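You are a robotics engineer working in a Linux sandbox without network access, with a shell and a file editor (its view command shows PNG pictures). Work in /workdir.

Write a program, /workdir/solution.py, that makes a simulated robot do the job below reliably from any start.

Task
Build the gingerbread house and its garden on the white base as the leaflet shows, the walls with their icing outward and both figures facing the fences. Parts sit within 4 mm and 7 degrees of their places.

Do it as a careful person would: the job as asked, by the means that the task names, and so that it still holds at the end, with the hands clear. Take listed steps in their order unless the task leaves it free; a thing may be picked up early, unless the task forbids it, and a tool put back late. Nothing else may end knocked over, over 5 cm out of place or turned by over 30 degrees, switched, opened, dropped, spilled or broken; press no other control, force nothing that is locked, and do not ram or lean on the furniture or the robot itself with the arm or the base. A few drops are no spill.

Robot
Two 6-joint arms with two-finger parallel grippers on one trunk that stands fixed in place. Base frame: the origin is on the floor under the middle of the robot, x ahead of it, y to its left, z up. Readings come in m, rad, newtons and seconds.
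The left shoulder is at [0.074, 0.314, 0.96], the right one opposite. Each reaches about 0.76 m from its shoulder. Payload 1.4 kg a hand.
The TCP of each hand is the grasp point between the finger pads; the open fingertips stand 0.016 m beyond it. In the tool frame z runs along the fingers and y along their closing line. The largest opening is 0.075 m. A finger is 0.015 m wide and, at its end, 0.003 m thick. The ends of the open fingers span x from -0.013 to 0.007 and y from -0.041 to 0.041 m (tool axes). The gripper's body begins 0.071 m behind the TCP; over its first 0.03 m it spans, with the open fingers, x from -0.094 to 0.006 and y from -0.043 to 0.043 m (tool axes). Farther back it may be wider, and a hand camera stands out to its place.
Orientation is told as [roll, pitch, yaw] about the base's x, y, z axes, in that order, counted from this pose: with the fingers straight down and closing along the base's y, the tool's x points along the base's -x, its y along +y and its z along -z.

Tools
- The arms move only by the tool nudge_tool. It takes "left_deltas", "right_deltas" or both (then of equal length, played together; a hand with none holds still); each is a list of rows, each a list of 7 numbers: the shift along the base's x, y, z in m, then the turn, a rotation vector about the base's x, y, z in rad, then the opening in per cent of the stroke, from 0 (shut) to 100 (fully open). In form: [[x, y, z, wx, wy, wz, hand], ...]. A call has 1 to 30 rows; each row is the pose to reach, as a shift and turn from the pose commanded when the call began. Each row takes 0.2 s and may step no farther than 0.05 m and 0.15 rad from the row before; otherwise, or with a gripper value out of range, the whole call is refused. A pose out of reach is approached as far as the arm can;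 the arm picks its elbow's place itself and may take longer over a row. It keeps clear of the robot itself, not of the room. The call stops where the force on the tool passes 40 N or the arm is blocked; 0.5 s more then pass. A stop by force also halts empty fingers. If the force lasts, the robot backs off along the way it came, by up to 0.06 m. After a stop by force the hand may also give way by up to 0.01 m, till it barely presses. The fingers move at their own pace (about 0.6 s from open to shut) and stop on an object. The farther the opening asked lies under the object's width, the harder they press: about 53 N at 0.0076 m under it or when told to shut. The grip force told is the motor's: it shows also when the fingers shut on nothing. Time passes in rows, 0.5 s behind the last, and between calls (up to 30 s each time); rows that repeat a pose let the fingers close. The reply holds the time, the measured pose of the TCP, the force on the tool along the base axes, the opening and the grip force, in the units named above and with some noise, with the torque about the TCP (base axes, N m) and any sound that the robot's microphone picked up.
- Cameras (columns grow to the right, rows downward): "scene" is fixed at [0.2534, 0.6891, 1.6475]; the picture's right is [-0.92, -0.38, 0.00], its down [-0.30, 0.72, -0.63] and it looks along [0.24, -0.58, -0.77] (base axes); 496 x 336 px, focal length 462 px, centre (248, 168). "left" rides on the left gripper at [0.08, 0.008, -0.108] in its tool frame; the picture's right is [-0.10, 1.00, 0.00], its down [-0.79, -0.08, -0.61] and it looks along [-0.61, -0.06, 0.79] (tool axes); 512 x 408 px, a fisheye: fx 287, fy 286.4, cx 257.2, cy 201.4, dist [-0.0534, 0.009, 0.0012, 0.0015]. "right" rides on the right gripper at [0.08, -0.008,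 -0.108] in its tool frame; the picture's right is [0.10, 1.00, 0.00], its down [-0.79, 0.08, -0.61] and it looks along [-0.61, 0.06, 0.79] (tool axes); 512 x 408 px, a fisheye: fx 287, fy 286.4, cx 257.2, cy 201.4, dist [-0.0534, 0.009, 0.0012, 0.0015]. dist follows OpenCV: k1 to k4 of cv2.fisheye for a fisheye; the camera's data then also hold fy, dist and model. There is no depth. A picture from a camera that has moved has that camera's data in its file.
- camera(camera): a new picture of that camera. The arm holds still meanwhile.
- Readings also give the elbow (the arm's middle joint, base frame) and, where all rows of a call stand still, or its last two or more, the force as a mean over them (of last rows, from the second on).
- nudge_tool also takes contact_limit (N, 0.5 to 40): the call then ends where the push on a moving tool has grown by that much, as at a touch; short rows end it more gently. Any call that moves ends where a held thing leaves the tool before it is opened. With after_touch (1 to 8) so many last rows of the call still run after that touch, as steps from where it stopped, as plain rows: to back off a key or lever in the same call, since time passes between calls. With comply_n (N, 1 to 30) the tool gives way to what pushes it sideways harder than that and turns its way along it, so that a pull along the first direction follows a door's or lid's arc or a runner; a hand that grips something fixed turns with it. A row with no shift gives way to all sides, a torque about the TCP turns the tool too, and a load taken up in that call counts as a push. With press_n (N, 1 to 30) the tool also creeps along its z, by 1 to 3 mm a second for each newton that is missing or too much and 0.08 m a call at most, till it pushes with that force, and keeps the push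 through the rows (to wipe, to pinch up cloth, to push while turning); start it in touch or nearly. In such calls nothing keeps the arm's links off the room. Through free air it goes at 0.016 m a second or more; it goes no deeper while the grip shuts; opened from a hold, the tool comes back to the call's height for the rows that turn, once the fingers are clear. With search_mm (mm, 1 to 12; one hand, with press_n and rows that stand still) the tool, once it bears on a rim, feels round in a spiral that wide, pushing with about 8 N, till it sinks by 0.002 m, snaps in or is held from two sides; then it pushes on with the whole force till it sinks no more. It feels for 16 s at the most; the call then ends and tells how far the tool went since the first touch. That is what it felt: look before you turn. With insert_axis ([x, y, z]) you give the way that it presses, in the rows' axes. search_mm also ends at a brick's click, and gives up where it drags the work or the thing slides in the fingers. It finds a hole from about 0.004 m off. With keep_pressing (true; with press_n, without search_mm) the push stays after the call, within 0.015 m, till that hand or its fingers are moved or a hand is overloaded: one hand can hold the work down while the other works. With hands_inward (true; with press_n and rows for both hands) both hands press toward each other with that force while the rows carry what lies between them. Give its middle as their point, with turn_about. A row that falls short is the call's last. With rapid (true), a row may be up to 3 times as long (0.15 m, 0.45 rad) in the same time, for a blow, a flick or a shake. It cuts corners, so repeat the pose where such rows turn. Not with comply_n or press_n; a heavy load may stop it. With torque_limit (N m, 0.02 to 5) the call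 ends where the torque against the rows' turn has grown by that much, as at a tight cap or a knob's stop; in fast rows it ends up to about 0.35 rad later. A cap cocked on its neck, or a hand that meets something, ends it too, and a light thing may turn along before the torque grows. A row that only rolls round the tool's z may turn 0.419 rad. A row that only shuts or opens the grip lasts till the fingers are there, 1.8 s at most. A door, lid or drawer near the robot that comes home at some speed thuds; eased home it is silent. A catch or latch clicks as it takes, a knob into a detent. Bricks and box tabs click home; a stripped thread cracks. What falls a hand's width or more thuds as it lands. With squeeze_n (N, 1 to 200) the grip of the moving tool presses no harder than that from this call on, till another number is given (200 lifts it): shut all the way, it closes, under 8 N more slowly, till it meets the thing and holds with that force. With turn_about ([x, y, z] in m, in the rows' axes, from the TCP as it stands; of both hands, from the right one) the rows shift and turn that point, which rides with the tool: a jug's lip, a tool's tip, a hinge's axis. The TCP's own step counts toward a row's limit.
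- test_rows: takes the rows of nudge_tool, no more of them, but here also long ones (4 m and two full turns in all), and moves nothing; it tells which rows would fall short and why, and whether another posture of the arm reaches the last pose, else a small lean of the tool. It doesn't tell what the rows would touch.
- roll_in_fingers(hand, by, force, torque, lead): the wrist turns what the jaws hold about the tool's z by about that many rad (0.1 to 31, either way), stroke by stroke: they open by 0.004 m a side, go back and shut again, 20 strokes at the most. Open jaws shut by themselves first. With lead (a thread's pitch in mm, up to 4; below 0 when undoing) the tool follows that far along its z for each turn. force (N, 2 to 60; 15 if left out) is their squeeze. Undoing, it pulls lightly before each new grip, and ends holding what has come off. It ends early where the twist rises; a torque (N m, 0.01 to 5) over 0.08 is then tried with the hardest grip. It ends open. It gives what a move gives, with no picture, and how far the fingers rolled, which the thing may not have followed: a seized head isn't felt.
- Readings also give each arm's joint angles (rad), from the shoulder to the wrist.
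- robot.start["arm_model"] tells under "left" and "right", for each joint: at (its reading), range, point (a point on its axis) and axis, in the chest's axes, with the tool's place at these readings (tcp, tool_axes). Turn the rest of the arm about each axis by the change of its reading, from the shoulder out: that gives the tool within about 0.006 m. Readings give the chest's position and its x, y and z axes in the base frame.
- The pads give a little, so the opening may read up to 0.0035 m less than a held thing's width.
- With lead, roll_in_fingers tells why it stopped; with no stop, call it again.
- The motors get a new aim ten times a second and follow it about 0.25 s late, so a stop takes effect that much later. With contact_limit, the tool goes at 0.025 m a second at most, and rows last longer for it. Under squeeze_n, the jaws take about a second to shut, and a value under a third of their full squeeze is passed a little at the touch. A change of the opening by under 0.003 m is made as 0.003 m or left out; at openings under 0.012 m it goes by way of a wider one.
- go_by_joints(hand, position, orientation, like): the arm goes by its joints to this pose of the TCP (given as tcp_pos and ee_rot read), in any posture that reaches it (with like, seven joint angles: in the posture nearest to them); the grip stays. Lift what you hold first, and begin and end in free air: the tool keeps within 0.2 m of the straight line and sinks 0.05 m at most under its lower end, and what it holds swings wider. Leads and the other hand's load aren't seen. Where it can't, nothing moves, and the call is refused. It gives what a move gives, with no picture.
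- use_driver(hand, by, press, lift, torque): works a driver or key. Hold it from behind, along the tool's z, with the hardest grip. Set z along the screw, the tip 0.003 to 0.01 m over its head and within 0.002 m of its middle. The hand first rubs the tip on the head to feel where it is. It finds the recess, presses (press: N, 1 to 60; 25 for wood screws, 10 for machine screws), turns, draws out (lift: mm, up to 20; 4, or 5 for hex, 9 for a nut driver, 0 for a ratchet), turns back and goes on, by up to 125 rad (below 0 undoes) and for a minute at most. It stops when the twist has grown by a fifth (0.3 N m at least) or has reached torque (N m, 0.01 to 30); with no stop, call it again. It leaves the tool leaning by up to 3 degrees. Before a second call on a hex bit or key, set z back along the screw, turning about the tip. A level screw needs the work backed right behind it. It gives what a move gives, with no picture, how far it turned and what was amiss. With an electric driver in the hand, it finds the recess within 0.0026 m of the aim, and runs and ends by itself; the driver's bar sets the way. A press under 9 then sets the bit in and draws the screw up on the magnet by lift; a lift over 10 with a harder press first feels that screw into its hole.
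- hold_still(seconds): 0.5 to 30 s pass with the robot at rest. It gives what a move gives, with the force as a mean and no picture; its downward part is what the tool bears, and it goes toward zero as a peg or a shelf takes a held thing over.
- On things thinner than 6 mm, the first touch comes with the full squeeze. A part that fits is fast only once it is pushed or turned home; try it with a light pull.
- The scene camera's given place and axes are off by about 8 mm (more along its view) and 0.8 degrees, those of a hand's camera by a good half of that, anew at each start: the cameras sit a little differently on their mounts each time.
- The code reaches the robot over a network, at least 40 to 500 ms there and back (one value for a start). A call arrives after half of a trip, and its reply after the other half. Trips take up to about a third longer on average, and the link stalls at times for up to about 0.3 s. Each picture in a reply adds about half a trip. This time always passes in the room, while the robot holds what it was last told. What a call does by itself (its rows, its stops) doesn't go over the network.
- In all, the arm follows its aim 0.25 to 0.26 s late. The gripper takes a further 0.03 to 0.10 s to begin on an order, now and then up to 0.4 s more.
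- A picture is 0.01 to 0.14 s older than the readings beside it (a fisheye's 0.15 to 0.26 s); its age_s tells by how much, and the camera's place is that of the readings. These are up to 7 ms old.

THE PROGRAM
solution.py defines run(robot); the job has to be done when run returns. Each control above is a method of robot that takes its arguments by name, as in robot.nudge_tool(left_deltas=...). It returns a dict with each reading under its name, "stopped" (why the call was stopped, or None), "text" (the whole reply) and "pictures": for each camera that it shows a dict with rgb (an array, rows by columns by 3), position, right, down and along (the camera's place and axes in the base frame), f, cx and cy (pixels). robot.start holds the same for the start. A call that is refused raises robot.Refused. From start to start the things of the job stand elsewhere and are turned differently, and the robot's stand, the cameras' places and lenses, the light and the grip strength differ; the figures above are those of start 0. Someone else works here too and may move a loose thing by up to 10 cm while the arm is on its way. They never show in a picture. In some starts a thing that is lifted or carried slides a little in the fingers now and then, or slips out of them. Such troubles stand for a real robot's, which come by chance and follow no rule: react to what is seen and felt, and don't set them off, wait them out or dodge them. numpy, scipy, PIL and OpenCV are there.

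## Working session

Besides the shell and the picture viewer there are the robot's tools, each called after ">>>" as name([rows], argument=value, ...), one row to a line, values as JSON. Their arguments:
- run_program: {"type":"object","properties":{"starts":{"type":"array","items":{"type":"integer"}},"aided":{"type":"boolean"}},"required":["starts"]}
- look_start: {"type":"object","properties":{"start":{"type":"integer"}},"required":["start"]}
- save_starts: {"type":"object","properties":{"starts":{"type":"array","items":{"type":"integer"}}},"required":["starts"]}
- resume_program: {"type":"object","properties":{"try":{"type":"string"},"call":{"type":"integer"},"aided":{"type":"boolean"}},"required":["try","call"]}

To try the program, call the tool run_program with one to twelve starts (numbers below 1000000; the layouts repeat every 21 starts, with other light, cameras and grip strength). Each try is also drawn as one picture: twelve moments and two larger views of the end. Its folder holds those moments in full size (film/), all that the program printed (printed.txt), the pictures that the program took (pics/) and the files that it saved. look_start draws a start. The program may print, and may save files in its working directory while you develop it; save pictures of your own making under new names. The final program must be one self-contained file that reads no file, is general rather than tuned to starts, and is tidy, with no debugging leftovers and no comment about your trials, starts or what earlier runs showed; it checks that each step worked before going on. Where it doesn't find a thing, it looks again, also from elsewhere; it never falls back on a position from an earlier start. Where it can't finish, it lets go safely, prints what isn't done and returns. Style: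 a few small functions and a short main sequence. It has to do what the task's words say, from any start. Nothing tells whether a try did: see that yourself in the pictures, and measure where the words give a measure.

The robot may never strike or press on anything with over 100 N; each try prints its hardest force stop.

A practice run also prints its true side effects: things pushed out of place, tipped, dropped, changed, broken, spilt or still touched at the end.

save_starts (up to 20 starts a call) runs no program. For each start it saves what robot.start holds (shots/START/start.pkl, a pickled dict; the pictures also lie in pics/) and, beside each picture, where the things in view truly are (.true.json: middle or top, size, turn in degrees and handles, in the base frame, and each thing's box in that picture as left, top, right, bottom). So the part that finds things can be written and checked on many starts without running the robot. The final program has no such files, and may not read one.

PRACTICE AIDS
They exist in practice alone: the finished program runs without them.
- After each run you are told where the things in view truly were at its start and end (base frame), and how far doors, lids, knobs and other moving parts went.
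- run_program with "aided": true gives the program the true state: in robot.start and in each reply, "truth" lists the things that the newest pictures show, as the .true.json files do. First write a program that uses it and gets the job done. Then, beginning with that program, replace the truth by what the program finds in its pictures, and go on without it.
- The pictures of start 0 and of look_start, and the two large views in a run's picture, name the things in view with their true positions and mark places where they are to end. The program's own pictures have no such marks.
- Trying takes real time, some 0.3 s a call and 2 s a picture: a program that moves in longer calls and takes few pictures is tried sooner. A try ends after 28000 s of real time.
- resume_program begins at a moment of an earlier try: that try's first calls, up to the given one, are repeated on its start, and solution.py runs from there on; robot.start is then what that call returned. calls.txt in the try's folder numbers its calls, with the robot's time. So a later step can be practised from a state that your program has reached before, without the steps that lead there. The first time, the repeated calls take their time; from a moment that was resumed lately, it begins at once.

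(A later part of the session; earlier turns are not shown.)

```bash
cd /workdir && ls && ls src dev runs | head -100 && wc -l src/*.py dev/*.py
```

```text
dev
pics
runs
shots
solution.py
src
start0
tmp
dev:
__pycache__
base.py
ctl0.py
ctl1.py
edgeres.py
harness.py
kin.py
lib0.py
m1.py
m2.py
m3.py
mk.sh
mont.py
show.py
vis0.py

runs:
002_start1
003_start11
004_start11
005_start11
006_start11
007_start11
007_start3
008_start3
009_start14
009_start3
010_start14
010_start3
011_start3
012_start14
012_start3
013_start11
013_start14
013_start3
014_start11
015_start11
016_start11
017_start11
018_start11
018_start6
018_start7
019_start11
019_start14
019_start3
020_start11
021_start11
021_start3
022_start11
023_start11
024_start11
024_start2
024_start6
025_start6

src:
p0_head.py
p1_kin.py
p2_model.py
p3_vision.py
p4_arm.py
p5_room.py
p6_scene.py
p7_plan.py
p8_skills.py
   71 src/p0_head.py
   42 src/p1_kin.py
  135 src/p2_model.py
  254 src/p3_vision.py
  141 src/p4_arm.py
   68 src/p5_room.py
  112 src/p6_scene.py
  103 src/p7_plan.py
  100 src/p8_skills.py
   38 dev/base.py
   49 dev/ctl0.py
   50 dev/ctl1.py
   24 dev/edgeres.py
   65 dev/harness.py
   39 dev/kin.py
   30 dev/lib0.py
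   21 dev/m1.py
   13 dev/m2.py
   22 dev/m3.py
   16 dev/mont.py
   17 dev/show.py
   90 dev/vis0.py
 1500 total
```

```bash
cd /workdir && cat src/p0_head.py src/p1_kin.py src/p2_model.py
```

```text
"""Builds the gingerbread house and its garden as the leaflet shows."""
import collections
import itertools

import cv2
import numpy as np
from scipy.ndimage import gaussian_filter1d
from scipy.spatial.transform import Rotation

MM = 0.001
DEG = np.pi / 180
X, Y, Z = np.eye(3)


class Trouble(Exception):
    """A step did not work out."""


# ---------------------------------------------------------------- poses

def pose(place=(0, 0, 0), turn=(0, 0, 0)):
    """4 x 4 pose(s) from place(s) and rotation vector(s)."""
    place, turn = np.broadcast_arrays(np.asarray(place, float), np.asarray(turn, float))
    out = np.zeros(place.shape[:-1] + (4, 4))
    out[..., :3, :3] = Rotation.from_rotvec(turn.reshape(-1, 3).copy()).as_matrix().reshape(out.shape[:-2] + (3, 3))
    out[..., :3, 3] = place
    out[..., 3, 3] = 1
    return out


def spin(axis, angle):
    return pose(turn=np.multiply.outer(angle, axis))


def inv(t):
    out = np.zeros_like(t)
    out[..., :3, :3] = np.swapaxes(t[..., :3, :3], -1, -2)
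    out[..., :3, 3] = -np.einsum('...ji,...j->...i', t[..., :3, :3], t[..., :3, 3])
    out[..., 3, 3] = 1
    return out


def apply(t, points):
    return np.asarray(points) @ np.swapaxes(t[..., :3, :3], -1, -2) + t[..., None, :3, 3]


def at(t, point):
    return t[..., :3, :3] @ np.asarray(point, float) + t[..., :3, 3]


def rotvec(t):
    return Rotation.from_matrix(t[..., :3, :3]).as_rotvec()


def unit(v):
    return v / (np.linalg.norm(v, axis=-1, keepdims=True) + 1e-12)


def blend(a, b, share):
    """Poses on the straight way from pose a to pose b."""
    share = np.asarray(share, float)[..., None]
    out = pose(turn=share * rotvec(b @ inv(a))) @ a
    out[..., :3, 3] = a[:3, 3] + share * (b[:3, 3] - a[:3, 3])
    return out


def gap(a, b):
    """Distance and angle between two poses."""
    d = inv(a) @ b
    return np.linalg.norm(d[:3, 3]), np.linalg.norm(rotvec(d))


# ---------------------------------------------------------------- the arms' kinematics

UPPER_ARM, FOREARM, WRIST, ELBOW_ZERO = 0.264, 0.25224, 0.074, 0.24017
FLANGE = pose((0.044, 0, 0.1663))
FINGERS_DOWN = spin(Y, np.pi)
JOINT_MIN = np.array([-2.58, -1.53, 0.45, -1.535, 0.15, -2.059])
JOINT_MAX = np.array([3.01, 2.05, 3.05, 1.535, 2.99, 2.059])


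def shoulder(side):
    return np.array([0.06, 0.3 * side, 0.96])


def links(q, side):
    """Shoulder, elbow, first wrist joint and wrist centre; side is 1 for the left arm, -1 for the right."""
    out = np.stack([np.cos(q[..., 0]), -side * np.sin(q[..., 0]), 0 * q[..., 0]], -1)
    points = [shoulder(side) + 0.02 * out]
    for length, lean in ((UPPER_ARM, q[..., 1]), (FOREARM, q[..., 1] + q[..., 2] - ELBOW_ZERO), (WRIST, q[..., 1:4].sum(-1))):
        points.append(points[-1] + length * (np.sin(lean)[..., None] * out + np.cos(lean)[..., None] * Z))
    return points


def forward(q, side):
    return (pose(links(q, side)[-1], -side * q[..., :1] * Z) @ spin(Y, q[..., 1:4].sum(-1) - np.pi)
            @ spin(X, side * (q[..., 4] - np.pi / 2)) @ spin(Z, side * q[..., 5]) @ FINGERS_DOWN @ FLANGE)


def inverse(t, side):
    """Joint angles for tool pose(s), and the reach to spare in m (negative when out of reach)."""
    wrist = t @ inv(FLANGE) @ FINGERS_DOWN
    v = wrist[..., :3, 3] - shoulder(side)
    heading = np.arctan2(v[..., 1], v[..., 0])
    m = spin(Z, -heading) @ wrist
    lean = np.arctan2(m[..., 0, 2], m[..., 2, 2]) + np.pi
    r = np.hypot(v[..., 0], v[..., 1]) - 0.02 - WRIST * np.sin(lean)
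    h = v[..., 2] - WRIST * np.cos(lean)
    bend = np.arccos(np.clip((r * r + h * h - UPPER_ARM ** 2 - FOREARM ** 2) / (2 * UPPER_ARM * FOREARM), -1, 1))
    lift = np.arctan2(r, h) - np.arctan2(FOREARM * np.sin(bend), UPPER_ARM + FOREARM * np.cos(bend))
    q = np.stack([-side * heading, lift, bend + ELBOW_ZERO, lean - lift - bend - ELBOW_ZERO,
                  np.pi / 2 - side * np.arcsin(np.clip(m[..., 1, 2], -1, 1)), side * np.arctan2(m[..., 1, 0], m[..., 1, 1])], -1)
    return q, UPPER_ARM + FOREARM - np.hypot(r, h)


# ---------------------------------------------------------------- shapes (drawn in mm; colours relative to the base's white)

WHITE, HOLE, BLUE, WOOD = (1, 1, 1), (.25, .25, .25), (.4, .52, .64), (.7, .48, .28)
DOUGH, GREEN, PINK, COCOA = (.85, .47, .22), (.28, .52, .18), (.8, .48, .52), (.26, .14, .11)
RED, YELLOW, GREY = (.8, .17, .2), (.9, .68, .12), (.3, .3, .31)
BASE_TOP, RACK_TOP, GROOVE, THICK = 22, 10, 14, 7


def box(x, y, dx, dy):
    return np.array([(-1, -1), (1, -1), (1, 1), (-1, 1)]) * (dx / 2, dy / 2) + (x, y)


def disc(x, y, radius, corners=12):
    angles = np.arange(corners) * 2 * np.pi / corners
    return np.c_[np.cos(angles), np.sin(angles)] * radius + (x, y)


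def mirrored(half):
    """A whole outline from its right half, listed from the foot up."""
    return np.array(half + [(-a, b) for a, b in half[::-1] if a], float)


def level(outline, z):
    return np.c_[outline, np.full(len(outline), z)]


def upright(outline, x):
    return np.c_[np.full(len(outline), x), outline]


class Face:
    """A flat polygon, counter-clockwise from outside, possibly with holes."""

    def __init__(self, corners, colour, holes=()):
        self.colour = np.array(colour, np.float32)
        self.normal = unit(np.cross(corners, np.roll(corners, -1, 0)).sum(0))
        self.loops = [np.vstack([np.linspace(a, b, int(np.linalg.norm(b - a) / 12) + 1, endpoint=False)
                                 for a, b in zip(loop, np.roll(loop, -1, 0))]) * MM for loop in (corners, *holes)]


def loft(low, high, colour, lid=None):
    sides = zip(low, np.roll(low, -1, 0), np.roll(high, -1, 0), high)
    return [Face(low[::-1], colour), Face(high, lid or colour)] + [Face(np.array(side), colour) for side in sides]


def block(outline, z0, z1, colour, lid=None):
    return loft(level(outline, z0), level(outline, z1), colour, lid)


def plate(outline, colour, icing=()):
    """A part that stands in the y-z plane, with its icing toward -x."""
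    return (loft(upright(outline, -THICK / 2), upright(outline, THICK / 2), colour)
            + [Face(upright(patch, -THICK / 2 - 0.3 - 0.05 * i)[::-1], tint) for i, (patch, tint) in enumerate(icing)])


def stroke(a, b, width=2.0):
    side = unit(np.array([b[1] - a[1], a[0] - b[0]])) * width / 2
    return np.array([a + side, b + side, b - side, a - side])


def slotted(outline, top, slots, colour, bevel):
    """A slab with slots (x, y, length along x, length along y) whose rims are bevelled."""
    inside = outline + 4 * np.sign(outline.mean(0) - outline)
    layers = [Face(level(edge, z), colour, [level(box(x, y, dx + wider, dy + wider), z) for x, y, dx, dy in slots])
              for edge, z, wider in ((outline, top, 2 * bevel), (inside, top - bevel, 0))]
    return block(outline, 0, top, colour)[2:] + layers + [Face(level(inside, top - bevel - 0.2), np.multiply(colour, HOLE))]


def outline_points(faces):
    return np.vstack([loop for face in faces for loop in face.loops])


def skin(faces, spacing=7 * MM):
    """Points spread over the faces of a thing."""
    points = [outline_points(faces)]
    for loop in (face.loops[0] for face in faces):
        points += [loop + (loop.mean(0) - loop) * share for share in (0.25, 0.5, 0.75)]
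    points = np.vstack(points)
    return points[np.unique(np.round(points / spacing), axis=0, return_index=True)[1]]


class Body:
    """A rigid thing with a pose in the robot's base frame."""

    def __init__(self, name, faces, place):
        self.name, self.faces, self.pose, self.points = name, faces, place, outline_points(faces)
        self.seat = None


OUTLINES = {
    'gable': mirrored([(52, 0), (52, 45), (71.5, 66), (66, 70.5), (60, 63), (0, 110)]),
    'wall': box(0, 32, 91, 64),
    'figure': mirrored([(17, 0), (17, 14), (12, 39), (25, 39), (25, 50), (5, 50), (10, 56), (10, 63), (6, 68.5), (0, 70)]),
    'fence': mirrored([(33, 0), (33, 37.5)]),
    'forked tree': mirrored([(18, 0), (18, 17), (33, 17), (17, 48), (26, 48), (8.5, 80), (5.5, 80), (4, 78), (4, 44)]),
    'pointed tree': mirrored([(4, 44), (4, 0), (18, 0), (18, 17), (33, 17), (17, 48), (26, 48), (0, 94)]),
}
CHIMNEY = mirrored([(0, 11.7), (15, 0), (15, 37)])
SHAPES = {
    'gable': plate(OUTLINES['gable'], DOUGH, [(stroke((2 * s, 103), (54 * s, 60)), WHITE) for s in (1, -1)]
                   + [(disc(0, 81, 10), WHITE), (disc(0, 81, 8), DOUGH), (disc(0, 81, 6.5), RED)]
                   + [(disc(32 * s, 39, 4.5), GREEN) for s in (1, -1)]),
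    'wall': plate(OUTLINES['wall'], DOUGH),
    'figure': plate(OUTLINES['figure'], DOUGH),
    'fence': plate(OUTLINES['fence'], PINK),
    'forked tree': plate(OUTLINES['forked tree'], GREEN),
    'pointed tree': plate(OUTLINES['pointed tree'], GREEN),
    'stick': block(disc(0, 0, 6), 0, 70, (.9, .6, .6), WHITE),
    'roof': block(box(0, 0, 130, 76), 0, THICK, DOUGH) + block(disc(0, 0, 9.5), THICK, 19, RED)
            + loft(level(disc(0, 0, 9.5), 19), level(disc(0, 0, 6.5), 24), RED)
            + [Face(level(disc(x * s, 0, 6), THICK + 0.8), tint) for x, tint in ((28, YELLOW), (50.5, GREEN)) for s in (1, -1)],
    'chimney': loft(upright(CHIMNEY, -13), upright(CHIMNEY, 13), COCOA) + block(box(0, 0, 26, 30), 37, 40, WHITE),
}
BASE_SLOTS = [(84.5, 0, 8, 106), (-14.5, 0, 8, 106), (35, 44.5, 99, 8), (35, -44.5, 99, 8), (40, -114, 8, 38), (40, -114, 38, 8),
              (0, 112, 8, 36), (-45, -114, 8, 36), (-90, 52, 8, 68), (-90, -52, 8, 68), (-85, 120, 13.5, 13.5)]
BASE = slotted(box(0, 0, 220, 300), BASE_TOP, BASE_SLOTS, WHITE, 1.2)
RACKED = [('gable', 75, 245), ('gable', 20, 245), ('wall', -35, 245), ('wall', -90, 245), ('figure', -150, 203), ('figure', -150, 287),
          ('fence', -180, 55), ('fence', -180, -55), ('forked tree', -180, -165), ('pointed tree', -180, -268), ('stick', -110, -285)]
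RACK_SLOTS = [(x, y, 10, 3 + 2 * abs(OUTLINES[kind][OUTLINES[kind][:, 1] == 0, 0]).max()) for kind, x, y in RACKED[:-1]]
BOARD = (block(box(-40, 0, 360, 660), -12, 0, BLUE) + slotted(box(-39, 245, 272, 150), RACK_TOP, RACK_SLOTS[:6], WOOD, 0.1)
         + slotted(box(-180, -100, 40, 410), RACK_TOP, RACK_SLOTS[6:], WOOD, 0.1) + block(disc(-110, -285, 15), 0, 16, WOOD))


def finger(side):
    """A finger of the shut hand in the tool's frame, from its sections (z, far x, inner y, outer y)."""
    sections = [level(box((far + 6.5) / 2, side * (inner + outer) / 2, 6.5 - far, outer - inner), z)
                for z, far, inner, outer in ((-71, -93, 2.5, 24), (-57, -93, 2.5, 24), (-35, -50, 1.7, 17.5), (-10, -28, 0.8, 7), (15, -6, 0, 2))]
    return [face for a, b in zip(sections, sections[1:]) for face in loft(a, b, GREY)]


FINGERS = [finger(1), finger(-1)]
PALM = block(box(-44, 0, 100, 86), -90, -63, GREY) + block(disc(-44, 0, 30), -200, -90, GREY) + block(box(-80, 0, 24, 44), -122, -90, GREY)
CAMERA = block(box(35, 0, 100, 22), -122, -110, GREY) + block(box(88, 0, 32, 44), -130, -96, GREY)
```

```bash
cd /workdir && cat src/p3_vision.py src/p4_arm.py
```

```text
# ---------------------------------------------------------------- pictures, and fitting shapes to them

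FINE = 2
PIVOT = np.array([0.5, 0, 0.85])
TONE = np.array([[1 / 3, 1 / 3, 1 / 3], [.8, -.8, 0], [.4, .4, -.8]], np.float32)


class View:
    """A picture with its lens and its pose (x right, y down, z ahead)."""

    def __init__(self, picture):
        self.pose = pose(picture['position'], Rotation.from_matrix(np.c_[picture['right'], picture['down'], picture['along']]).as_rotvec())
        self.focal = np.array([picture['f'], picture.get('fy', picture['f'])])
        self.centre = np.array([picture['cx'], picture['cy']])
        self.dist = picture.get('dist')
        self.rgb = np.asarray(picture['rgb'], np.float32) / 180
        self.size = np.array(self.rgb.shape[1::-1])
        self.masks, self.grid = [], None

    def bent(self, angle):
        return np.tan(np.minimum(angle, 1.5)) if self.dist is None else angle * np.polyval([*self.dist[::-1], 1], angle ** 2)

    def pixels(self, points):
        """Where points, given in the camera's own frame, show in the picture."""
        off = np.hypot(points[..., :1], points[..., 1:2]) + 1e-12
        return points[..., :2] / off * self.bent(np.arctan2(off, points[..., 2:])) * self.focal + self.centre

    def project(self, points):
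        return self.pixels(apply(inv(self.pose), points))

    def sight(self, pixels):
        """Unit rays through pixels, in the camera's own frame."""
        flat = (np.asarray(pixels) - self.centre) / self.focal
        angles = np.linspace(0, 1.5, 3000)
        angle = np.interp(np.linalg.norm(flat, axis=-1, keepdims=True), self.bent(angles), angles)
        return np.concatenate([unit(flat) * np.sin(angle), np.cos(angle)], -1)

    def rays(self):
        if self.grid is None:
            self.grid = self.sight(np.dstack(np.meshgrid(*[(np.arange(n * FINE) + 0.5) / FINE - 0.5 for n in self.size]))).astype(np.float32)
        return self.grid


def render(view, bodies):
    """The colour, the distance and the number of the body (-1 for none) at each sub-pixel."""
    rays = view.rays()
    depth, shown = np.full(rays.shape[:2], 3, np.float32), np.zeros(rays.shape[:2], np.int32)
    colours, owners = [np.multiply(WOOD, 0.9)], [-1]
    for number, body in enumerate(bodies):
        local = inv(view.pose) @ body.pose
        points = apply(local, body.points)
        dots = np.clip((view.pixels(points) + 0.5) * FINE - 0.5, -9000, 9000)
        end = 0
        for face in body.faces:
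            start, ends = end, end + np.cumsum([len(loop) for loop in face.loops])
            end = ends[-1]
            normal = (local[:3, :3] @ face.normal).astype(np.float32)
            offset = float(normal @ points[start])
            x0, y0 = np.maximum(dots[start:end].min(0), 0).astype(int)
            x1, y1 = np.minimum(dots[start:end].max(0) + 2, view.size * FINE).astype(int)
            if offset > -1e-5 or x1 <= x0 or y1 <= y0 or points[start:end, 2].max() < 0:
                continue
            mask = np.zeros((y1 - y0, x1 - x0), np.uint8)
            for a, b in zip([start, *ends], ends):
                cv2.fillPoly(mask, [np.round((dots[a:b] - (x0, y0)) * 16).astype(np.int32)], int(a == start), shift=4)
            distance = offset / np.minimum(rays[y0:y1, x0:x1] @ normal, -1e-6)
            distance = np.minimum(distance, np.linalg.norm(points[start:end], axis=1).max())
            nearer = (mask > 0) & (distance < depth[y0:y1, x0:x1])
            np.copyto(depth[y0:y1, x0:x1], distance, where=nearer)
            np.copyto(shown[y0:y1, x0:x1], len(colours), where=nearer)
            colours.append(face.colour * (0.8 + 0.2 * body.pose[2, :3] @ face.normal))
            owners.append(number)
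    return np.array(colours, np.float32)[shown], depth, np.array(owners, np.int16)[shown]


def sample(image, pixels):
    pixels = pixels.astype(np.float32)
    return cv2.remap(image, pixels[..., 0], pixels[..., 1], cv2.INTER_LINEAR, borderMode=cv2.BORDER_REPLICATE)


class Edges:
    """Points on the edges that the bodies should show in a view, and how well the picture matches at each shift across them."""
    STEP, HALF, CELL = 0.5, 6, 4

    def __init__(self, view, bodies, masks, reach):
        colour, depth, owner = render(view, bodies + masks)
        drawn = cv2.GaussianBlur(cv2.resize(colour, tuple(view.size), interpolation=cv2.INTER_AREA) @ TONE.T, (0, 0), 0.8)
        hidden = cv2.dilate((owner[::FINE, ::FINE] >= len(bodies)).astype(np.uint8), np.ones((13, 13))) > 0
        pixels, across = self.strongest(drawn, hidden)
        sides = np.clip(np.round((pixels[:, None] + across[:, None] * [[1.5], [-1.5]] + 0.5) * FINE - 0.5), 0, view.size * FINE - 1).astype(int)
        x, y = sides[np.arange(len(sides)), depth[sides[..., 1], sides[..., 0]].argmin(1)].T
        keep = (owner[y, x] >= 0) & (owner[y, x] < len(bodies))
        pixels, across, x, y = pixels[keep], across[keep], x[keep], y[keep]
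        self.view, self.owner, self.pixels, self.across = view, owner[y, x], pixels, across
        self.points = apply(view.pose, view.rays()[y, x] * depth[y, x, None])
        moved = view.project(self.points + 1e-4 * np.eye(3)[:, None]) - view.project(self.points)
        self.slope = (moved * across).sum(-1).T / 1e-4
        self.score = self.match(drawn, cv2.GaussianBlur(view.rgb @ TONE.T, (0, 0), 0.5), round(reach / self.STEP)) if len(x) else np.zeros((0, 3))

    def strongest(self, drawn, hidden):
        """The strongest straight edge in each cell of the drawing, and the direction across it."""
        gx, gy = cv2.Sobel(drawn, -1, 1, 0), cv2.Sobel(drawn, -1, 0, 1)
        xx, xy, yy = (gx * gx).sum(-1), (gx * gy).sum(-1), (gy * gy).sum(-1)
        power = np.where((np.hypot(xx - yy, 2 * xy) > 0.85 * (xx + yy)) & ~hidden, xx + yy, 0)
        power = cv2.copyMakeBorder(power[4:-4, 4:-4], 4, 4, 4, 4, cv2.BORDER_CONSTANT)
        ridge = np.where(power >= 0.7 * cv2.dilate(xx + yy, np.ones((3, 3))), power, 0)
        rows, columns = np.array(ridge.shape) // self.CELL
        cells = ridge[:rows * self.CELL, :columns * self.CELL].reshape(rows, self.CELL, columns, self.CELL).swapaxes(1, 2).reshape(rows, columns, -1)
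        row, column = np.nonzero(cells.max(-1) > 0.12)
        down, right = np.divmod(cells.argmax(-1)[row, column], self.CELL)
        x, y = column * self.CELL + right, row * self.CELL + down
        angle = 0.5 * np.arctan2(2 * xy[y, x], (xx - yy)[y, x])
        return np.c_[x, y], np.c_[np.cos(angle), np.sin(angle)]

    def match(self, drawn, seen, steps):
        def slopes(image, half):
            line = self.pixels[:, None] + self.across[:, None] * (np.arange(-half, half + 1) * self.STEP)[:, None]
            return np.diff(sample(image, line), axis=1)

        wanted, found = slopes(drawn, self.HALF), slopes(seen, self.HALF + steps)
        found = np.lib.stride_tricks.sliding_window_view(found, 2 * self.HALF, 1)
        power = (wanted ** 2).sum((1, 2))[:, None]
        return np.einsum('nkc,ntck->nt', wanted, found) / np.sqrt(power * (np.einsum('ntck,ntck->nt', found, found) + 0.1 * power))


def twist(motion):
    """The rigid motion (shift, turn) about the pivot."""
    return pose(PIVOT + motion[..., :3], motion[..., 3:]) @ pose(-PIVOT)


def motion_of(t):
    return np.concatenate([at(t, PIVOT) - PIVOT, rotvec(t)], -1)


def loose(things, frame, shifts, turns):
    """A freedom: the things may move together by about so many mm along and degrees about the frame's axes."""
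    sizes = np.r_[np.broadcast_to(shifts, 3) * MM, np.broadcast_to(turns, 3) * DEG]
    steps = np.diag(sizes)[sizes > 0] * 1e-3
    return dict.fromkeys(things, motion_of(frame @ pose(steps[:, :3], steps[:, 3:]) @ inv(frame)).T * 1e3)


def search(rates, score, now, spread):
    """Roughly the unknowns that bring most edges onto a match, by sampling ever more narrowly."""
    luck, middle = np.random.default_rng(0), score.shape[1] // 2
    some = luck.permutation(len(score))[:500]
    rates, reward = rates[some] / Edges.STEP, np.maximum(score[some], 0) ** 3
    mean, cover = now, np.eye(len(now)) * spread ** 2
    for blur in middle * np.geomspace(0.12, 1.2 / middle, 12):
        soft = np.pad(gaussian_filter1d(reward, blur, 1), ((0, 0), (1, 1)), constant_values=reward.mean())
        trials = np.vstack([mean, luck.multivariate_normal(mean, cover, 600, method='cholesky')])
        shifts = np.clip((trials - now) @ rates.T + middle + 1.5, 0, soft.shape[1] - 1).astype(int)
        merit = soft[np.arange(len(some)), shifts].sum(1) - 0.1 * (trials ** 2).sum(1)
        best = trials[np.argsort(-merit)[:40]]
        cover = 0.25 * cover + 0.75 * (best - mean).T @ (best - mean) / len(best)
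        mean = best[:15].mean(0)
    return mean


def settle(rates, score, now, guess):
    """Least squares on the nearest matches; gives the unknowns, their covariance and which edges agree."""
    shifts, rows = (np.arange(score.shape[1]) - score.shape[1] // 2) * Edges.STEP, np.arange(len(score))
    for width in (3, 2, 1.5, 1, 1, 0.8):
        expected = rates @ (guess - now)
        k = np.clip((score - 0.15 * ((shifts - expected[:, None]) / width) ** 2).argmax(1), 1, len(shifts) - 2)
        for _ in range(2):
            k = np.clip(k + np.argmax([score[rows, k + d] for d in (-1, 0, 1)], 0) - 1, 1, len(shifts) - 2)
        before, peak, after = (score[rows, k + d] for d in (-1, 0, 1))
        found = shifts[k] + Edges.STEP * np.clip((after - before) / np.maximum(4 * peak - 2 * before - 2 * after, 1e-6), -1, 1)
        weight = np.clip((peak - 0.4) / 0.4, 0, 1) / (1 + ((found - expected) / width) ** 2) ** 2 / 1.5 ** 2
        cover = np.linalg.inv(np.eye(len(now)) + rates.T * weight @ rates)
        guess = cover @ (rates.T * weight @ (found + rates @ now))
    return guess, cover, (peak > 0.55) & (abs(found - rates @ (guess - now)) < 1.3)


def fit(views, bodies, masks, freedoms, reaches=(14, 4)):
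    """Moves views and bodies till the drawing matches the pictures; masks only hide things.

    A freedom maps things to their motions, one column for each unknown of unit spread.
    Gives each freedom's unknowns with their covariance, and for each body how many edge points agree, of how many.
    """
    ends = np.cumsum([0] + [next(iter(freedom.values())).shape[1] for freedom in freedoms])
    basis = collections.defaultdict(lambda: np.zeros((6, ends[-1])))
    for freedom, a, b in zip(freedoms, ends, ends[1:]):
        for thing, motions in freedom.items():
            basis[thing][:, a:b] = motions
    now = np.zeros(ends[-1])
    for reach in reaches:
        edges = [e for e in (Edges(view, bodies, masks + view.masks, reach) for view in views) if len(e.owner)]
        if not edges:
            raise Trouble('nothing of the kit is in view')
        rates = np.vstack([np.einsum('ni,nik->nk', np.c_[e.slope, np.cross(e.points - PIVOT, e.slope)],
                                     np.array([basis[body] for body in bodies])[e.owner] - basis[e.view]) for e in edges])
        score, owner = np.vstack([e.score for e in edges]), np.concatenate([e.owner for e in edges])
        guess = search(rates, score, now, reach / reaches[0]) if reach > 5 else now
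        guess, cover, agree = settle(rates, score, now, guess)
        for thing, motions in basis.items():
            thing.pose = twist(motions @ (guess - now)) @ thing.pose
        now = guess
    return ([(now[a:b], cover[a:b, a:b]) for a, b in zip(ends, ends[1:])],
            {body: np.array([agree[owner == i].sum(), (owner == i).sum()]) for i, body in enumerate(bodies)})


# ---------------------------------------------------------------- finding things by their colours

def overhead(view, middle, cells, cell):
    """A blank view straight down from the same place, which shows a square of 2 x cells pixels round the middle."""
    offset = (view.pose[:3, 3] - middle) / cell
    return View(dict(position=view.pose[:3, 3], right=X, down=-Y, along=-Z, f=offset[2], cx=cells + offset[0], cy=cells - offset[1],
                     rgb=np.zeros((2 * cells + 1, 2 * cells + 1, 3))))


def tones(rgb):
    """Colours as brightness and two hues, such that shade counts little."""
    total = rgb.sum(-1, keepdims=True) + 0.06
    return np.concatenate([0.14 * np.log(total), rgb @ TONE[1:].T / total], -1)


class Chart:
    """A view redrawn from above, and how badly the known things explain each of its pixels."""

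    def __init__(self, view, known, middle, cells, cell):
        self.view, flat = view, overhead(view, middle, cells, cell)
        pixels = view.project(apply(flat.pose, flat.sight(np.dstack(np.meshgrid(*map(np.arange, flat.size))))))
        hidden = cv2.dilate((render(view, view.masks)[2][::FINE, ::FINE] >= 0).astype(np.float32), np.ones((13, 13)))
        hidden[np.linalg.norm(np.dstack(np.meshgrid(*map(np.arange, view.size))) - view.centre, axis=-1) > 290] = 1
        hidden[[0, -1]] = hidden[:, [0, -1]] = 1
        self.clear, seen = sample(hidden, pixels) < 0.1, sample(view.rgb, pixels)
        drawn, _, owner = (layer[::FINE, ::FINE] for layer in render(flat, known))
        usable = self.clear & (owner >= 0)
        gain = np.median(seen[usable] / drawn[usable], 0) if usable.sum() > 300 else 1
        self.tones = tones(seen / gain)
        self.unexplained = self.misfit(drawn)

    def misfit(self, colour):
        return (1 - np.exp(-((self.tones - tones(colour)) ** 2).sum(-1) / 0.13 ** 2)) * self.clear


def scan(charts, faces, rests, middle, cell):
    """For each way to rest, the place in the charts that a thing explains best, with the area gained in m^2; the best come first."""
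    cells, found = int(np.linalg.norm(outline_points(faces), axis=1).max() * 1.3 / cell), []
    palette = np.unique([face.colour for face in faces], axis=0)
    gains = [[(chart.unexplained - chart.misfit(colour * 0.95)).astype(np.float32) for colour in palette] for chart in charts]
    flats = [overhead(chart.view, rests[0][:3, 3] * (1, 1, 0) + middle * Z, cells, cell) for chart in charts]
    for rest in rests:
        total = 0
        for flat, gain in zip(flats, gains):
            drawn, _, owner = (layer[::FINE, ::FINE] for layer in render(flat, [Body('', faces, rest)]))
            kind = np.where(owner < 0, -1, np.linalg.norm(tones(drawn)[..., None, :] - tones(palette), axis=-1).argmin(-1))
            total = total + sum(cv2.filter2D(layer, -1, (kind == k).astype(np.float32), borderType=cv2.BORDER_CONSTANT) for k, layer in enumerate(gain))
        row, column = np.array(np.unravel_index(total.argmax(), total.shape)) - len(total) // 2
        found.append((total.max() * cell ** 2, pose((middle - rests[0][:3, 3]) * (1, 1, 0) + (column * cell, -row * cell, 0)) @ rest))
    return sorted(found, key=lambda item: -item[0])


# ---------------------------------------------------------------- an arm: its calibration, its hand and its motion

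STROKE = 75 * MM
FINGER_SKINS, HAND_SKIN = [skin(faces) for faces in FINGERS], skin(PALM + CAMERA, 11 * MM)


class Arm:
    """Poses are true ones in the base frame; joint angles are as the motors read them."""
    DOUBT = np.array([16, 16, 8, 15, 15, 25] + [10, 15, 20, 40, 20, 20] + [5, 5] + [4, 4, 5, 7, 7, 7]) * 1e-3

    def __init__(self, robot, name):
        self.robot, self.name, self.side = robot, name, 1 if name == 'left' else -1
        self.errors, self.doubt, self.slop = np.zeros(len(self.DOUBT)), np.diag(self.DOUBT), pose()
        self.read(robot.start)
        self.sent, self.aim, self.grip = forward(self.q, self.side), self.q, self.opening
        self.mount = inv(self.sent) @ View(robot.start['pictures'][name]).pose
        self.friction, self.droop = np.array([5, 15, 10, 9, 9.5, 8]) * 1e-3, np.array([0, -3.5, -6, 0, 0, 0]) * 1e-3
        self.part, self.hold = None, None

    def read(self, reply):
        turn = Rotation.from_euler('xyz', reply[self.name + '_ee_rot']).as_rotvec()
        self.q = inverse(pose(reply[self.name + '_tcp_pos'], turn) @ FINGERS_DOWN, self.side)[0]
        self.opening, self.squeeze, self.reply = reply[self.name + '_opening'], reply[self.name + '_grip_force'], reply

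    # The errors are: the arm's footing (6), joint offsets (6), sag of shoulder and wrist (2), the camera's seat (6).
    # The slop is what they left unexplained at the last look.

    @staticmethod
    def offsets(q, errors):
        sag = errors[..., 12:14] * np.sin(np.stack([q[..., 1], q[..., 1:4].sum(-1)], -1))
        return errors[..., 6:12] + sag @ np.eye(6)[[1, 3]]

    def tool_at(self, q, errors=None):
        errors = self.errors if errors is None else errors
        return self.slop @ twist(errors[..., :6]) @ forward(q + self.offsets(q, errors), self.side)

    def camera_at(self, q, errors=None):
        errors = self.errors if errors is None else errors
        return self.tool_at(q, errors) @ self.mount @ pose(errors[..., 14:17], errors[..., 17:])

    @property
    def tool(self):
        return self.tool_at(self.q)

    def joints(self, tools):
        """Joint angles for tool pose(s), and the leeway in m (a radian of joint travel counts as 0.15 m)."""
        q, spare = inverse(inv(self.slop @ twist(self.errors[:6])) @ tools, self.side)
        q = q - self.offsets(q, self.errors)
        travel = np.minimum(np.delete(q - JOINT_MIN, 2, -1).min(-1), (JOINT_MAX - q).min(-1))
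        return q, np.minimum(spare - 4 * MM, 0.15 * (travel - 0.03))

    def hand(self):
        return [Body('hand', PALM, self.tool)] + [Body('hand', faces, self.tool @ pose(Y * side * self.opening / 2))
                                                  for faces, side in zip(FINGERS, (1, -1))]

    def view(self):
        view = View(self.robot.camera(camera=self.name)['pictures'][self.name])
        self.q, self.slop = inverse(view.pose @ inv(self.mount), self.side)[0], pose()
        view.pose, view.masks = self.camera_at(self.q), self.hand()
        return view

    def freedom(self, view, riders):
        """How the doubt about the errors would move the view and what rides with the hand."""
        tried = self.errors + self.doubt.T * 1e-3
        moves = [motion_of(place(self.q, tried) @ inv(place(self.q))).T * 1e3 for place in (self.camera_at, self.tool_at)]
        return {view: moves[0], **dict.fromkeys(riders, moves[1])}

    def learn(self, view, unknowns, cover):
        self.errors = self.errors + self.doubt @ unknowns
        self.slop = view.pose @ inv(self.camera_at(self.q))
        self.doubt = np.linalg.cholesky(self.doubt @ cover @ self.doubt.T + np.diag(self.DOUBT * 0.004) ** 2)

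    def spheres(self, q):
        """Centres of 4 cm spheres that cover the forearm and the wrist."""
        _, elbow, first, wrist = links(q + self.offsets(q, self.errors), self.side)
        motor = unit(np.cross(np.cross(Z, wrist - shoulder(self.side)), first - wrist))
        centres = [elbow + (first - elbow) * share for share in (0.2, 0.4, 0.6, 0.8, 1)] + [(first + wrist) / 2, wrist, wrist + 0.06 * motor]
        return apply(twist(self.errors[:6]), np.stack(centres, -2))

    def between(self, a, b, pace):
        distance, angle = gap(forward(a, self.side), forward(b, self.side))
        count = int(max(distance / 0.04, angle / 0.13, abs(b - a).max() / 0.15) / pace) + 1
        return list(np.linspace(a, b, count + 1)[1:])

    def send(self, aims, opening=None, **options):
        """Gives the motors these aims in turn. Losing touch with a thing matters only when it is carried."""
        aims = np.clip(aims, JOINT_MIN - [0, 0, 0.15, 0, 0, 0], JOINT_MAX)
        aims = np.array([step for a, b in zip([self.aim, *aims], aims) for step in self.between(a, b, 1)])
        self.grip = self.grip if opening is None else np.clip(opening, 0, STROKE)
        tools = forward(aims[:30], self.side)
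        rows = np.c_[tools[:, :3, 3] - self.sent[:3, 3], rotvec(tools @ inv(self.sent)), np.full(len(tools), min(100, 100 * self.grip / STROKE))]
        reply = self.robot.nudge_tool(**{self.name + '_deltas': rows.tolist()}, **options)
        self.read(reply)
        self.sent, self.aim, rest = tools[-1], aims[:30][-1], aims[30:]
        if reply['stopped'] or 'out of reach' in reply['text']:
            self.sent, self.aim = forward(self.q, self.side), self.q
            if self.part or 'left the tool' not in (reply['stopped'] or ''):
                raise Trouble(f'the {self.name} arm was stopped: {reply["stopped"] or "out of reach"}')
            rest = aims[abs(aims - self.q).max(1).argmin():]
        if len(rest):
            self.send(rest, **options)

    def follow(self, path, pace=0.7, **options):
        """Goes through joint angles, aiming ahead of each joint by its friction; at rest that lead is taken back."""
        lead, aims = np.clip(self.aim - self.droop - self.q, -self.friction, self.friction), []
        for a, b, speed in zip([self.q, *path], path, np.broadcast_to(pace, len(path))):
            lead = np.where(abs(b - a) > 0.002, np.sign(b - a) * self.friction, lead)
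            aims += [step + self.droop + lead for step in self.between(a, b, speed)]
        self.send(aims + [aims[-1], aims[-1], path[-1] + self.droop], **options)

    def glide(self, tools, pace, **options):
        """Goes through tool poses along straight lines."""
        path = []
        for a, b in zip([self.tool, *tools], tools):
            distance, angle = gap(a, b)
            path += list(self.joints(blend(a, b, np.linspace(0, 1, int(max(distance, 0.15 * angle) / (10 * MM)) + 2)[1:]))[0])
        self.follow(path, pace, **options)

    def approach(self, start, end):
        """Comes slowly to the end pose with all joints under way, and learns their friction and droop from what they miss by."""
        first, last = self.joints(np.array([start, end]))[0]
        way = np.where(last - first > -0.004, 1, -1)
        first = last - way * np.maximum(abs(last - first), 0.02)
        self.follow([first, last + 0.4 * (first - last), last], (0.5, 0.15, 0.07))
        miss = np.clip(last - self.q, -0.012, 0.012)
        self.friction, self.droop = np.maximum(self.friction + 0.3 * miss * way, 0.002), self.droop + 0.55 * miss

    def jaws(self, opening):
        self.send([self.aim], opening)

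    def pinch(self, width, under=2.8 * MM):
        """Closes in two steps, so that the jaws meet the part slowly; tells whether they hold it."""
        self.jaws(width + 2.5 * MM)
        self.jaws(width - under)
        return self.squeeze > 3

    def let_go(self, opening):
        self.part = None
        self.send([self.q + self.droop], opening)
```

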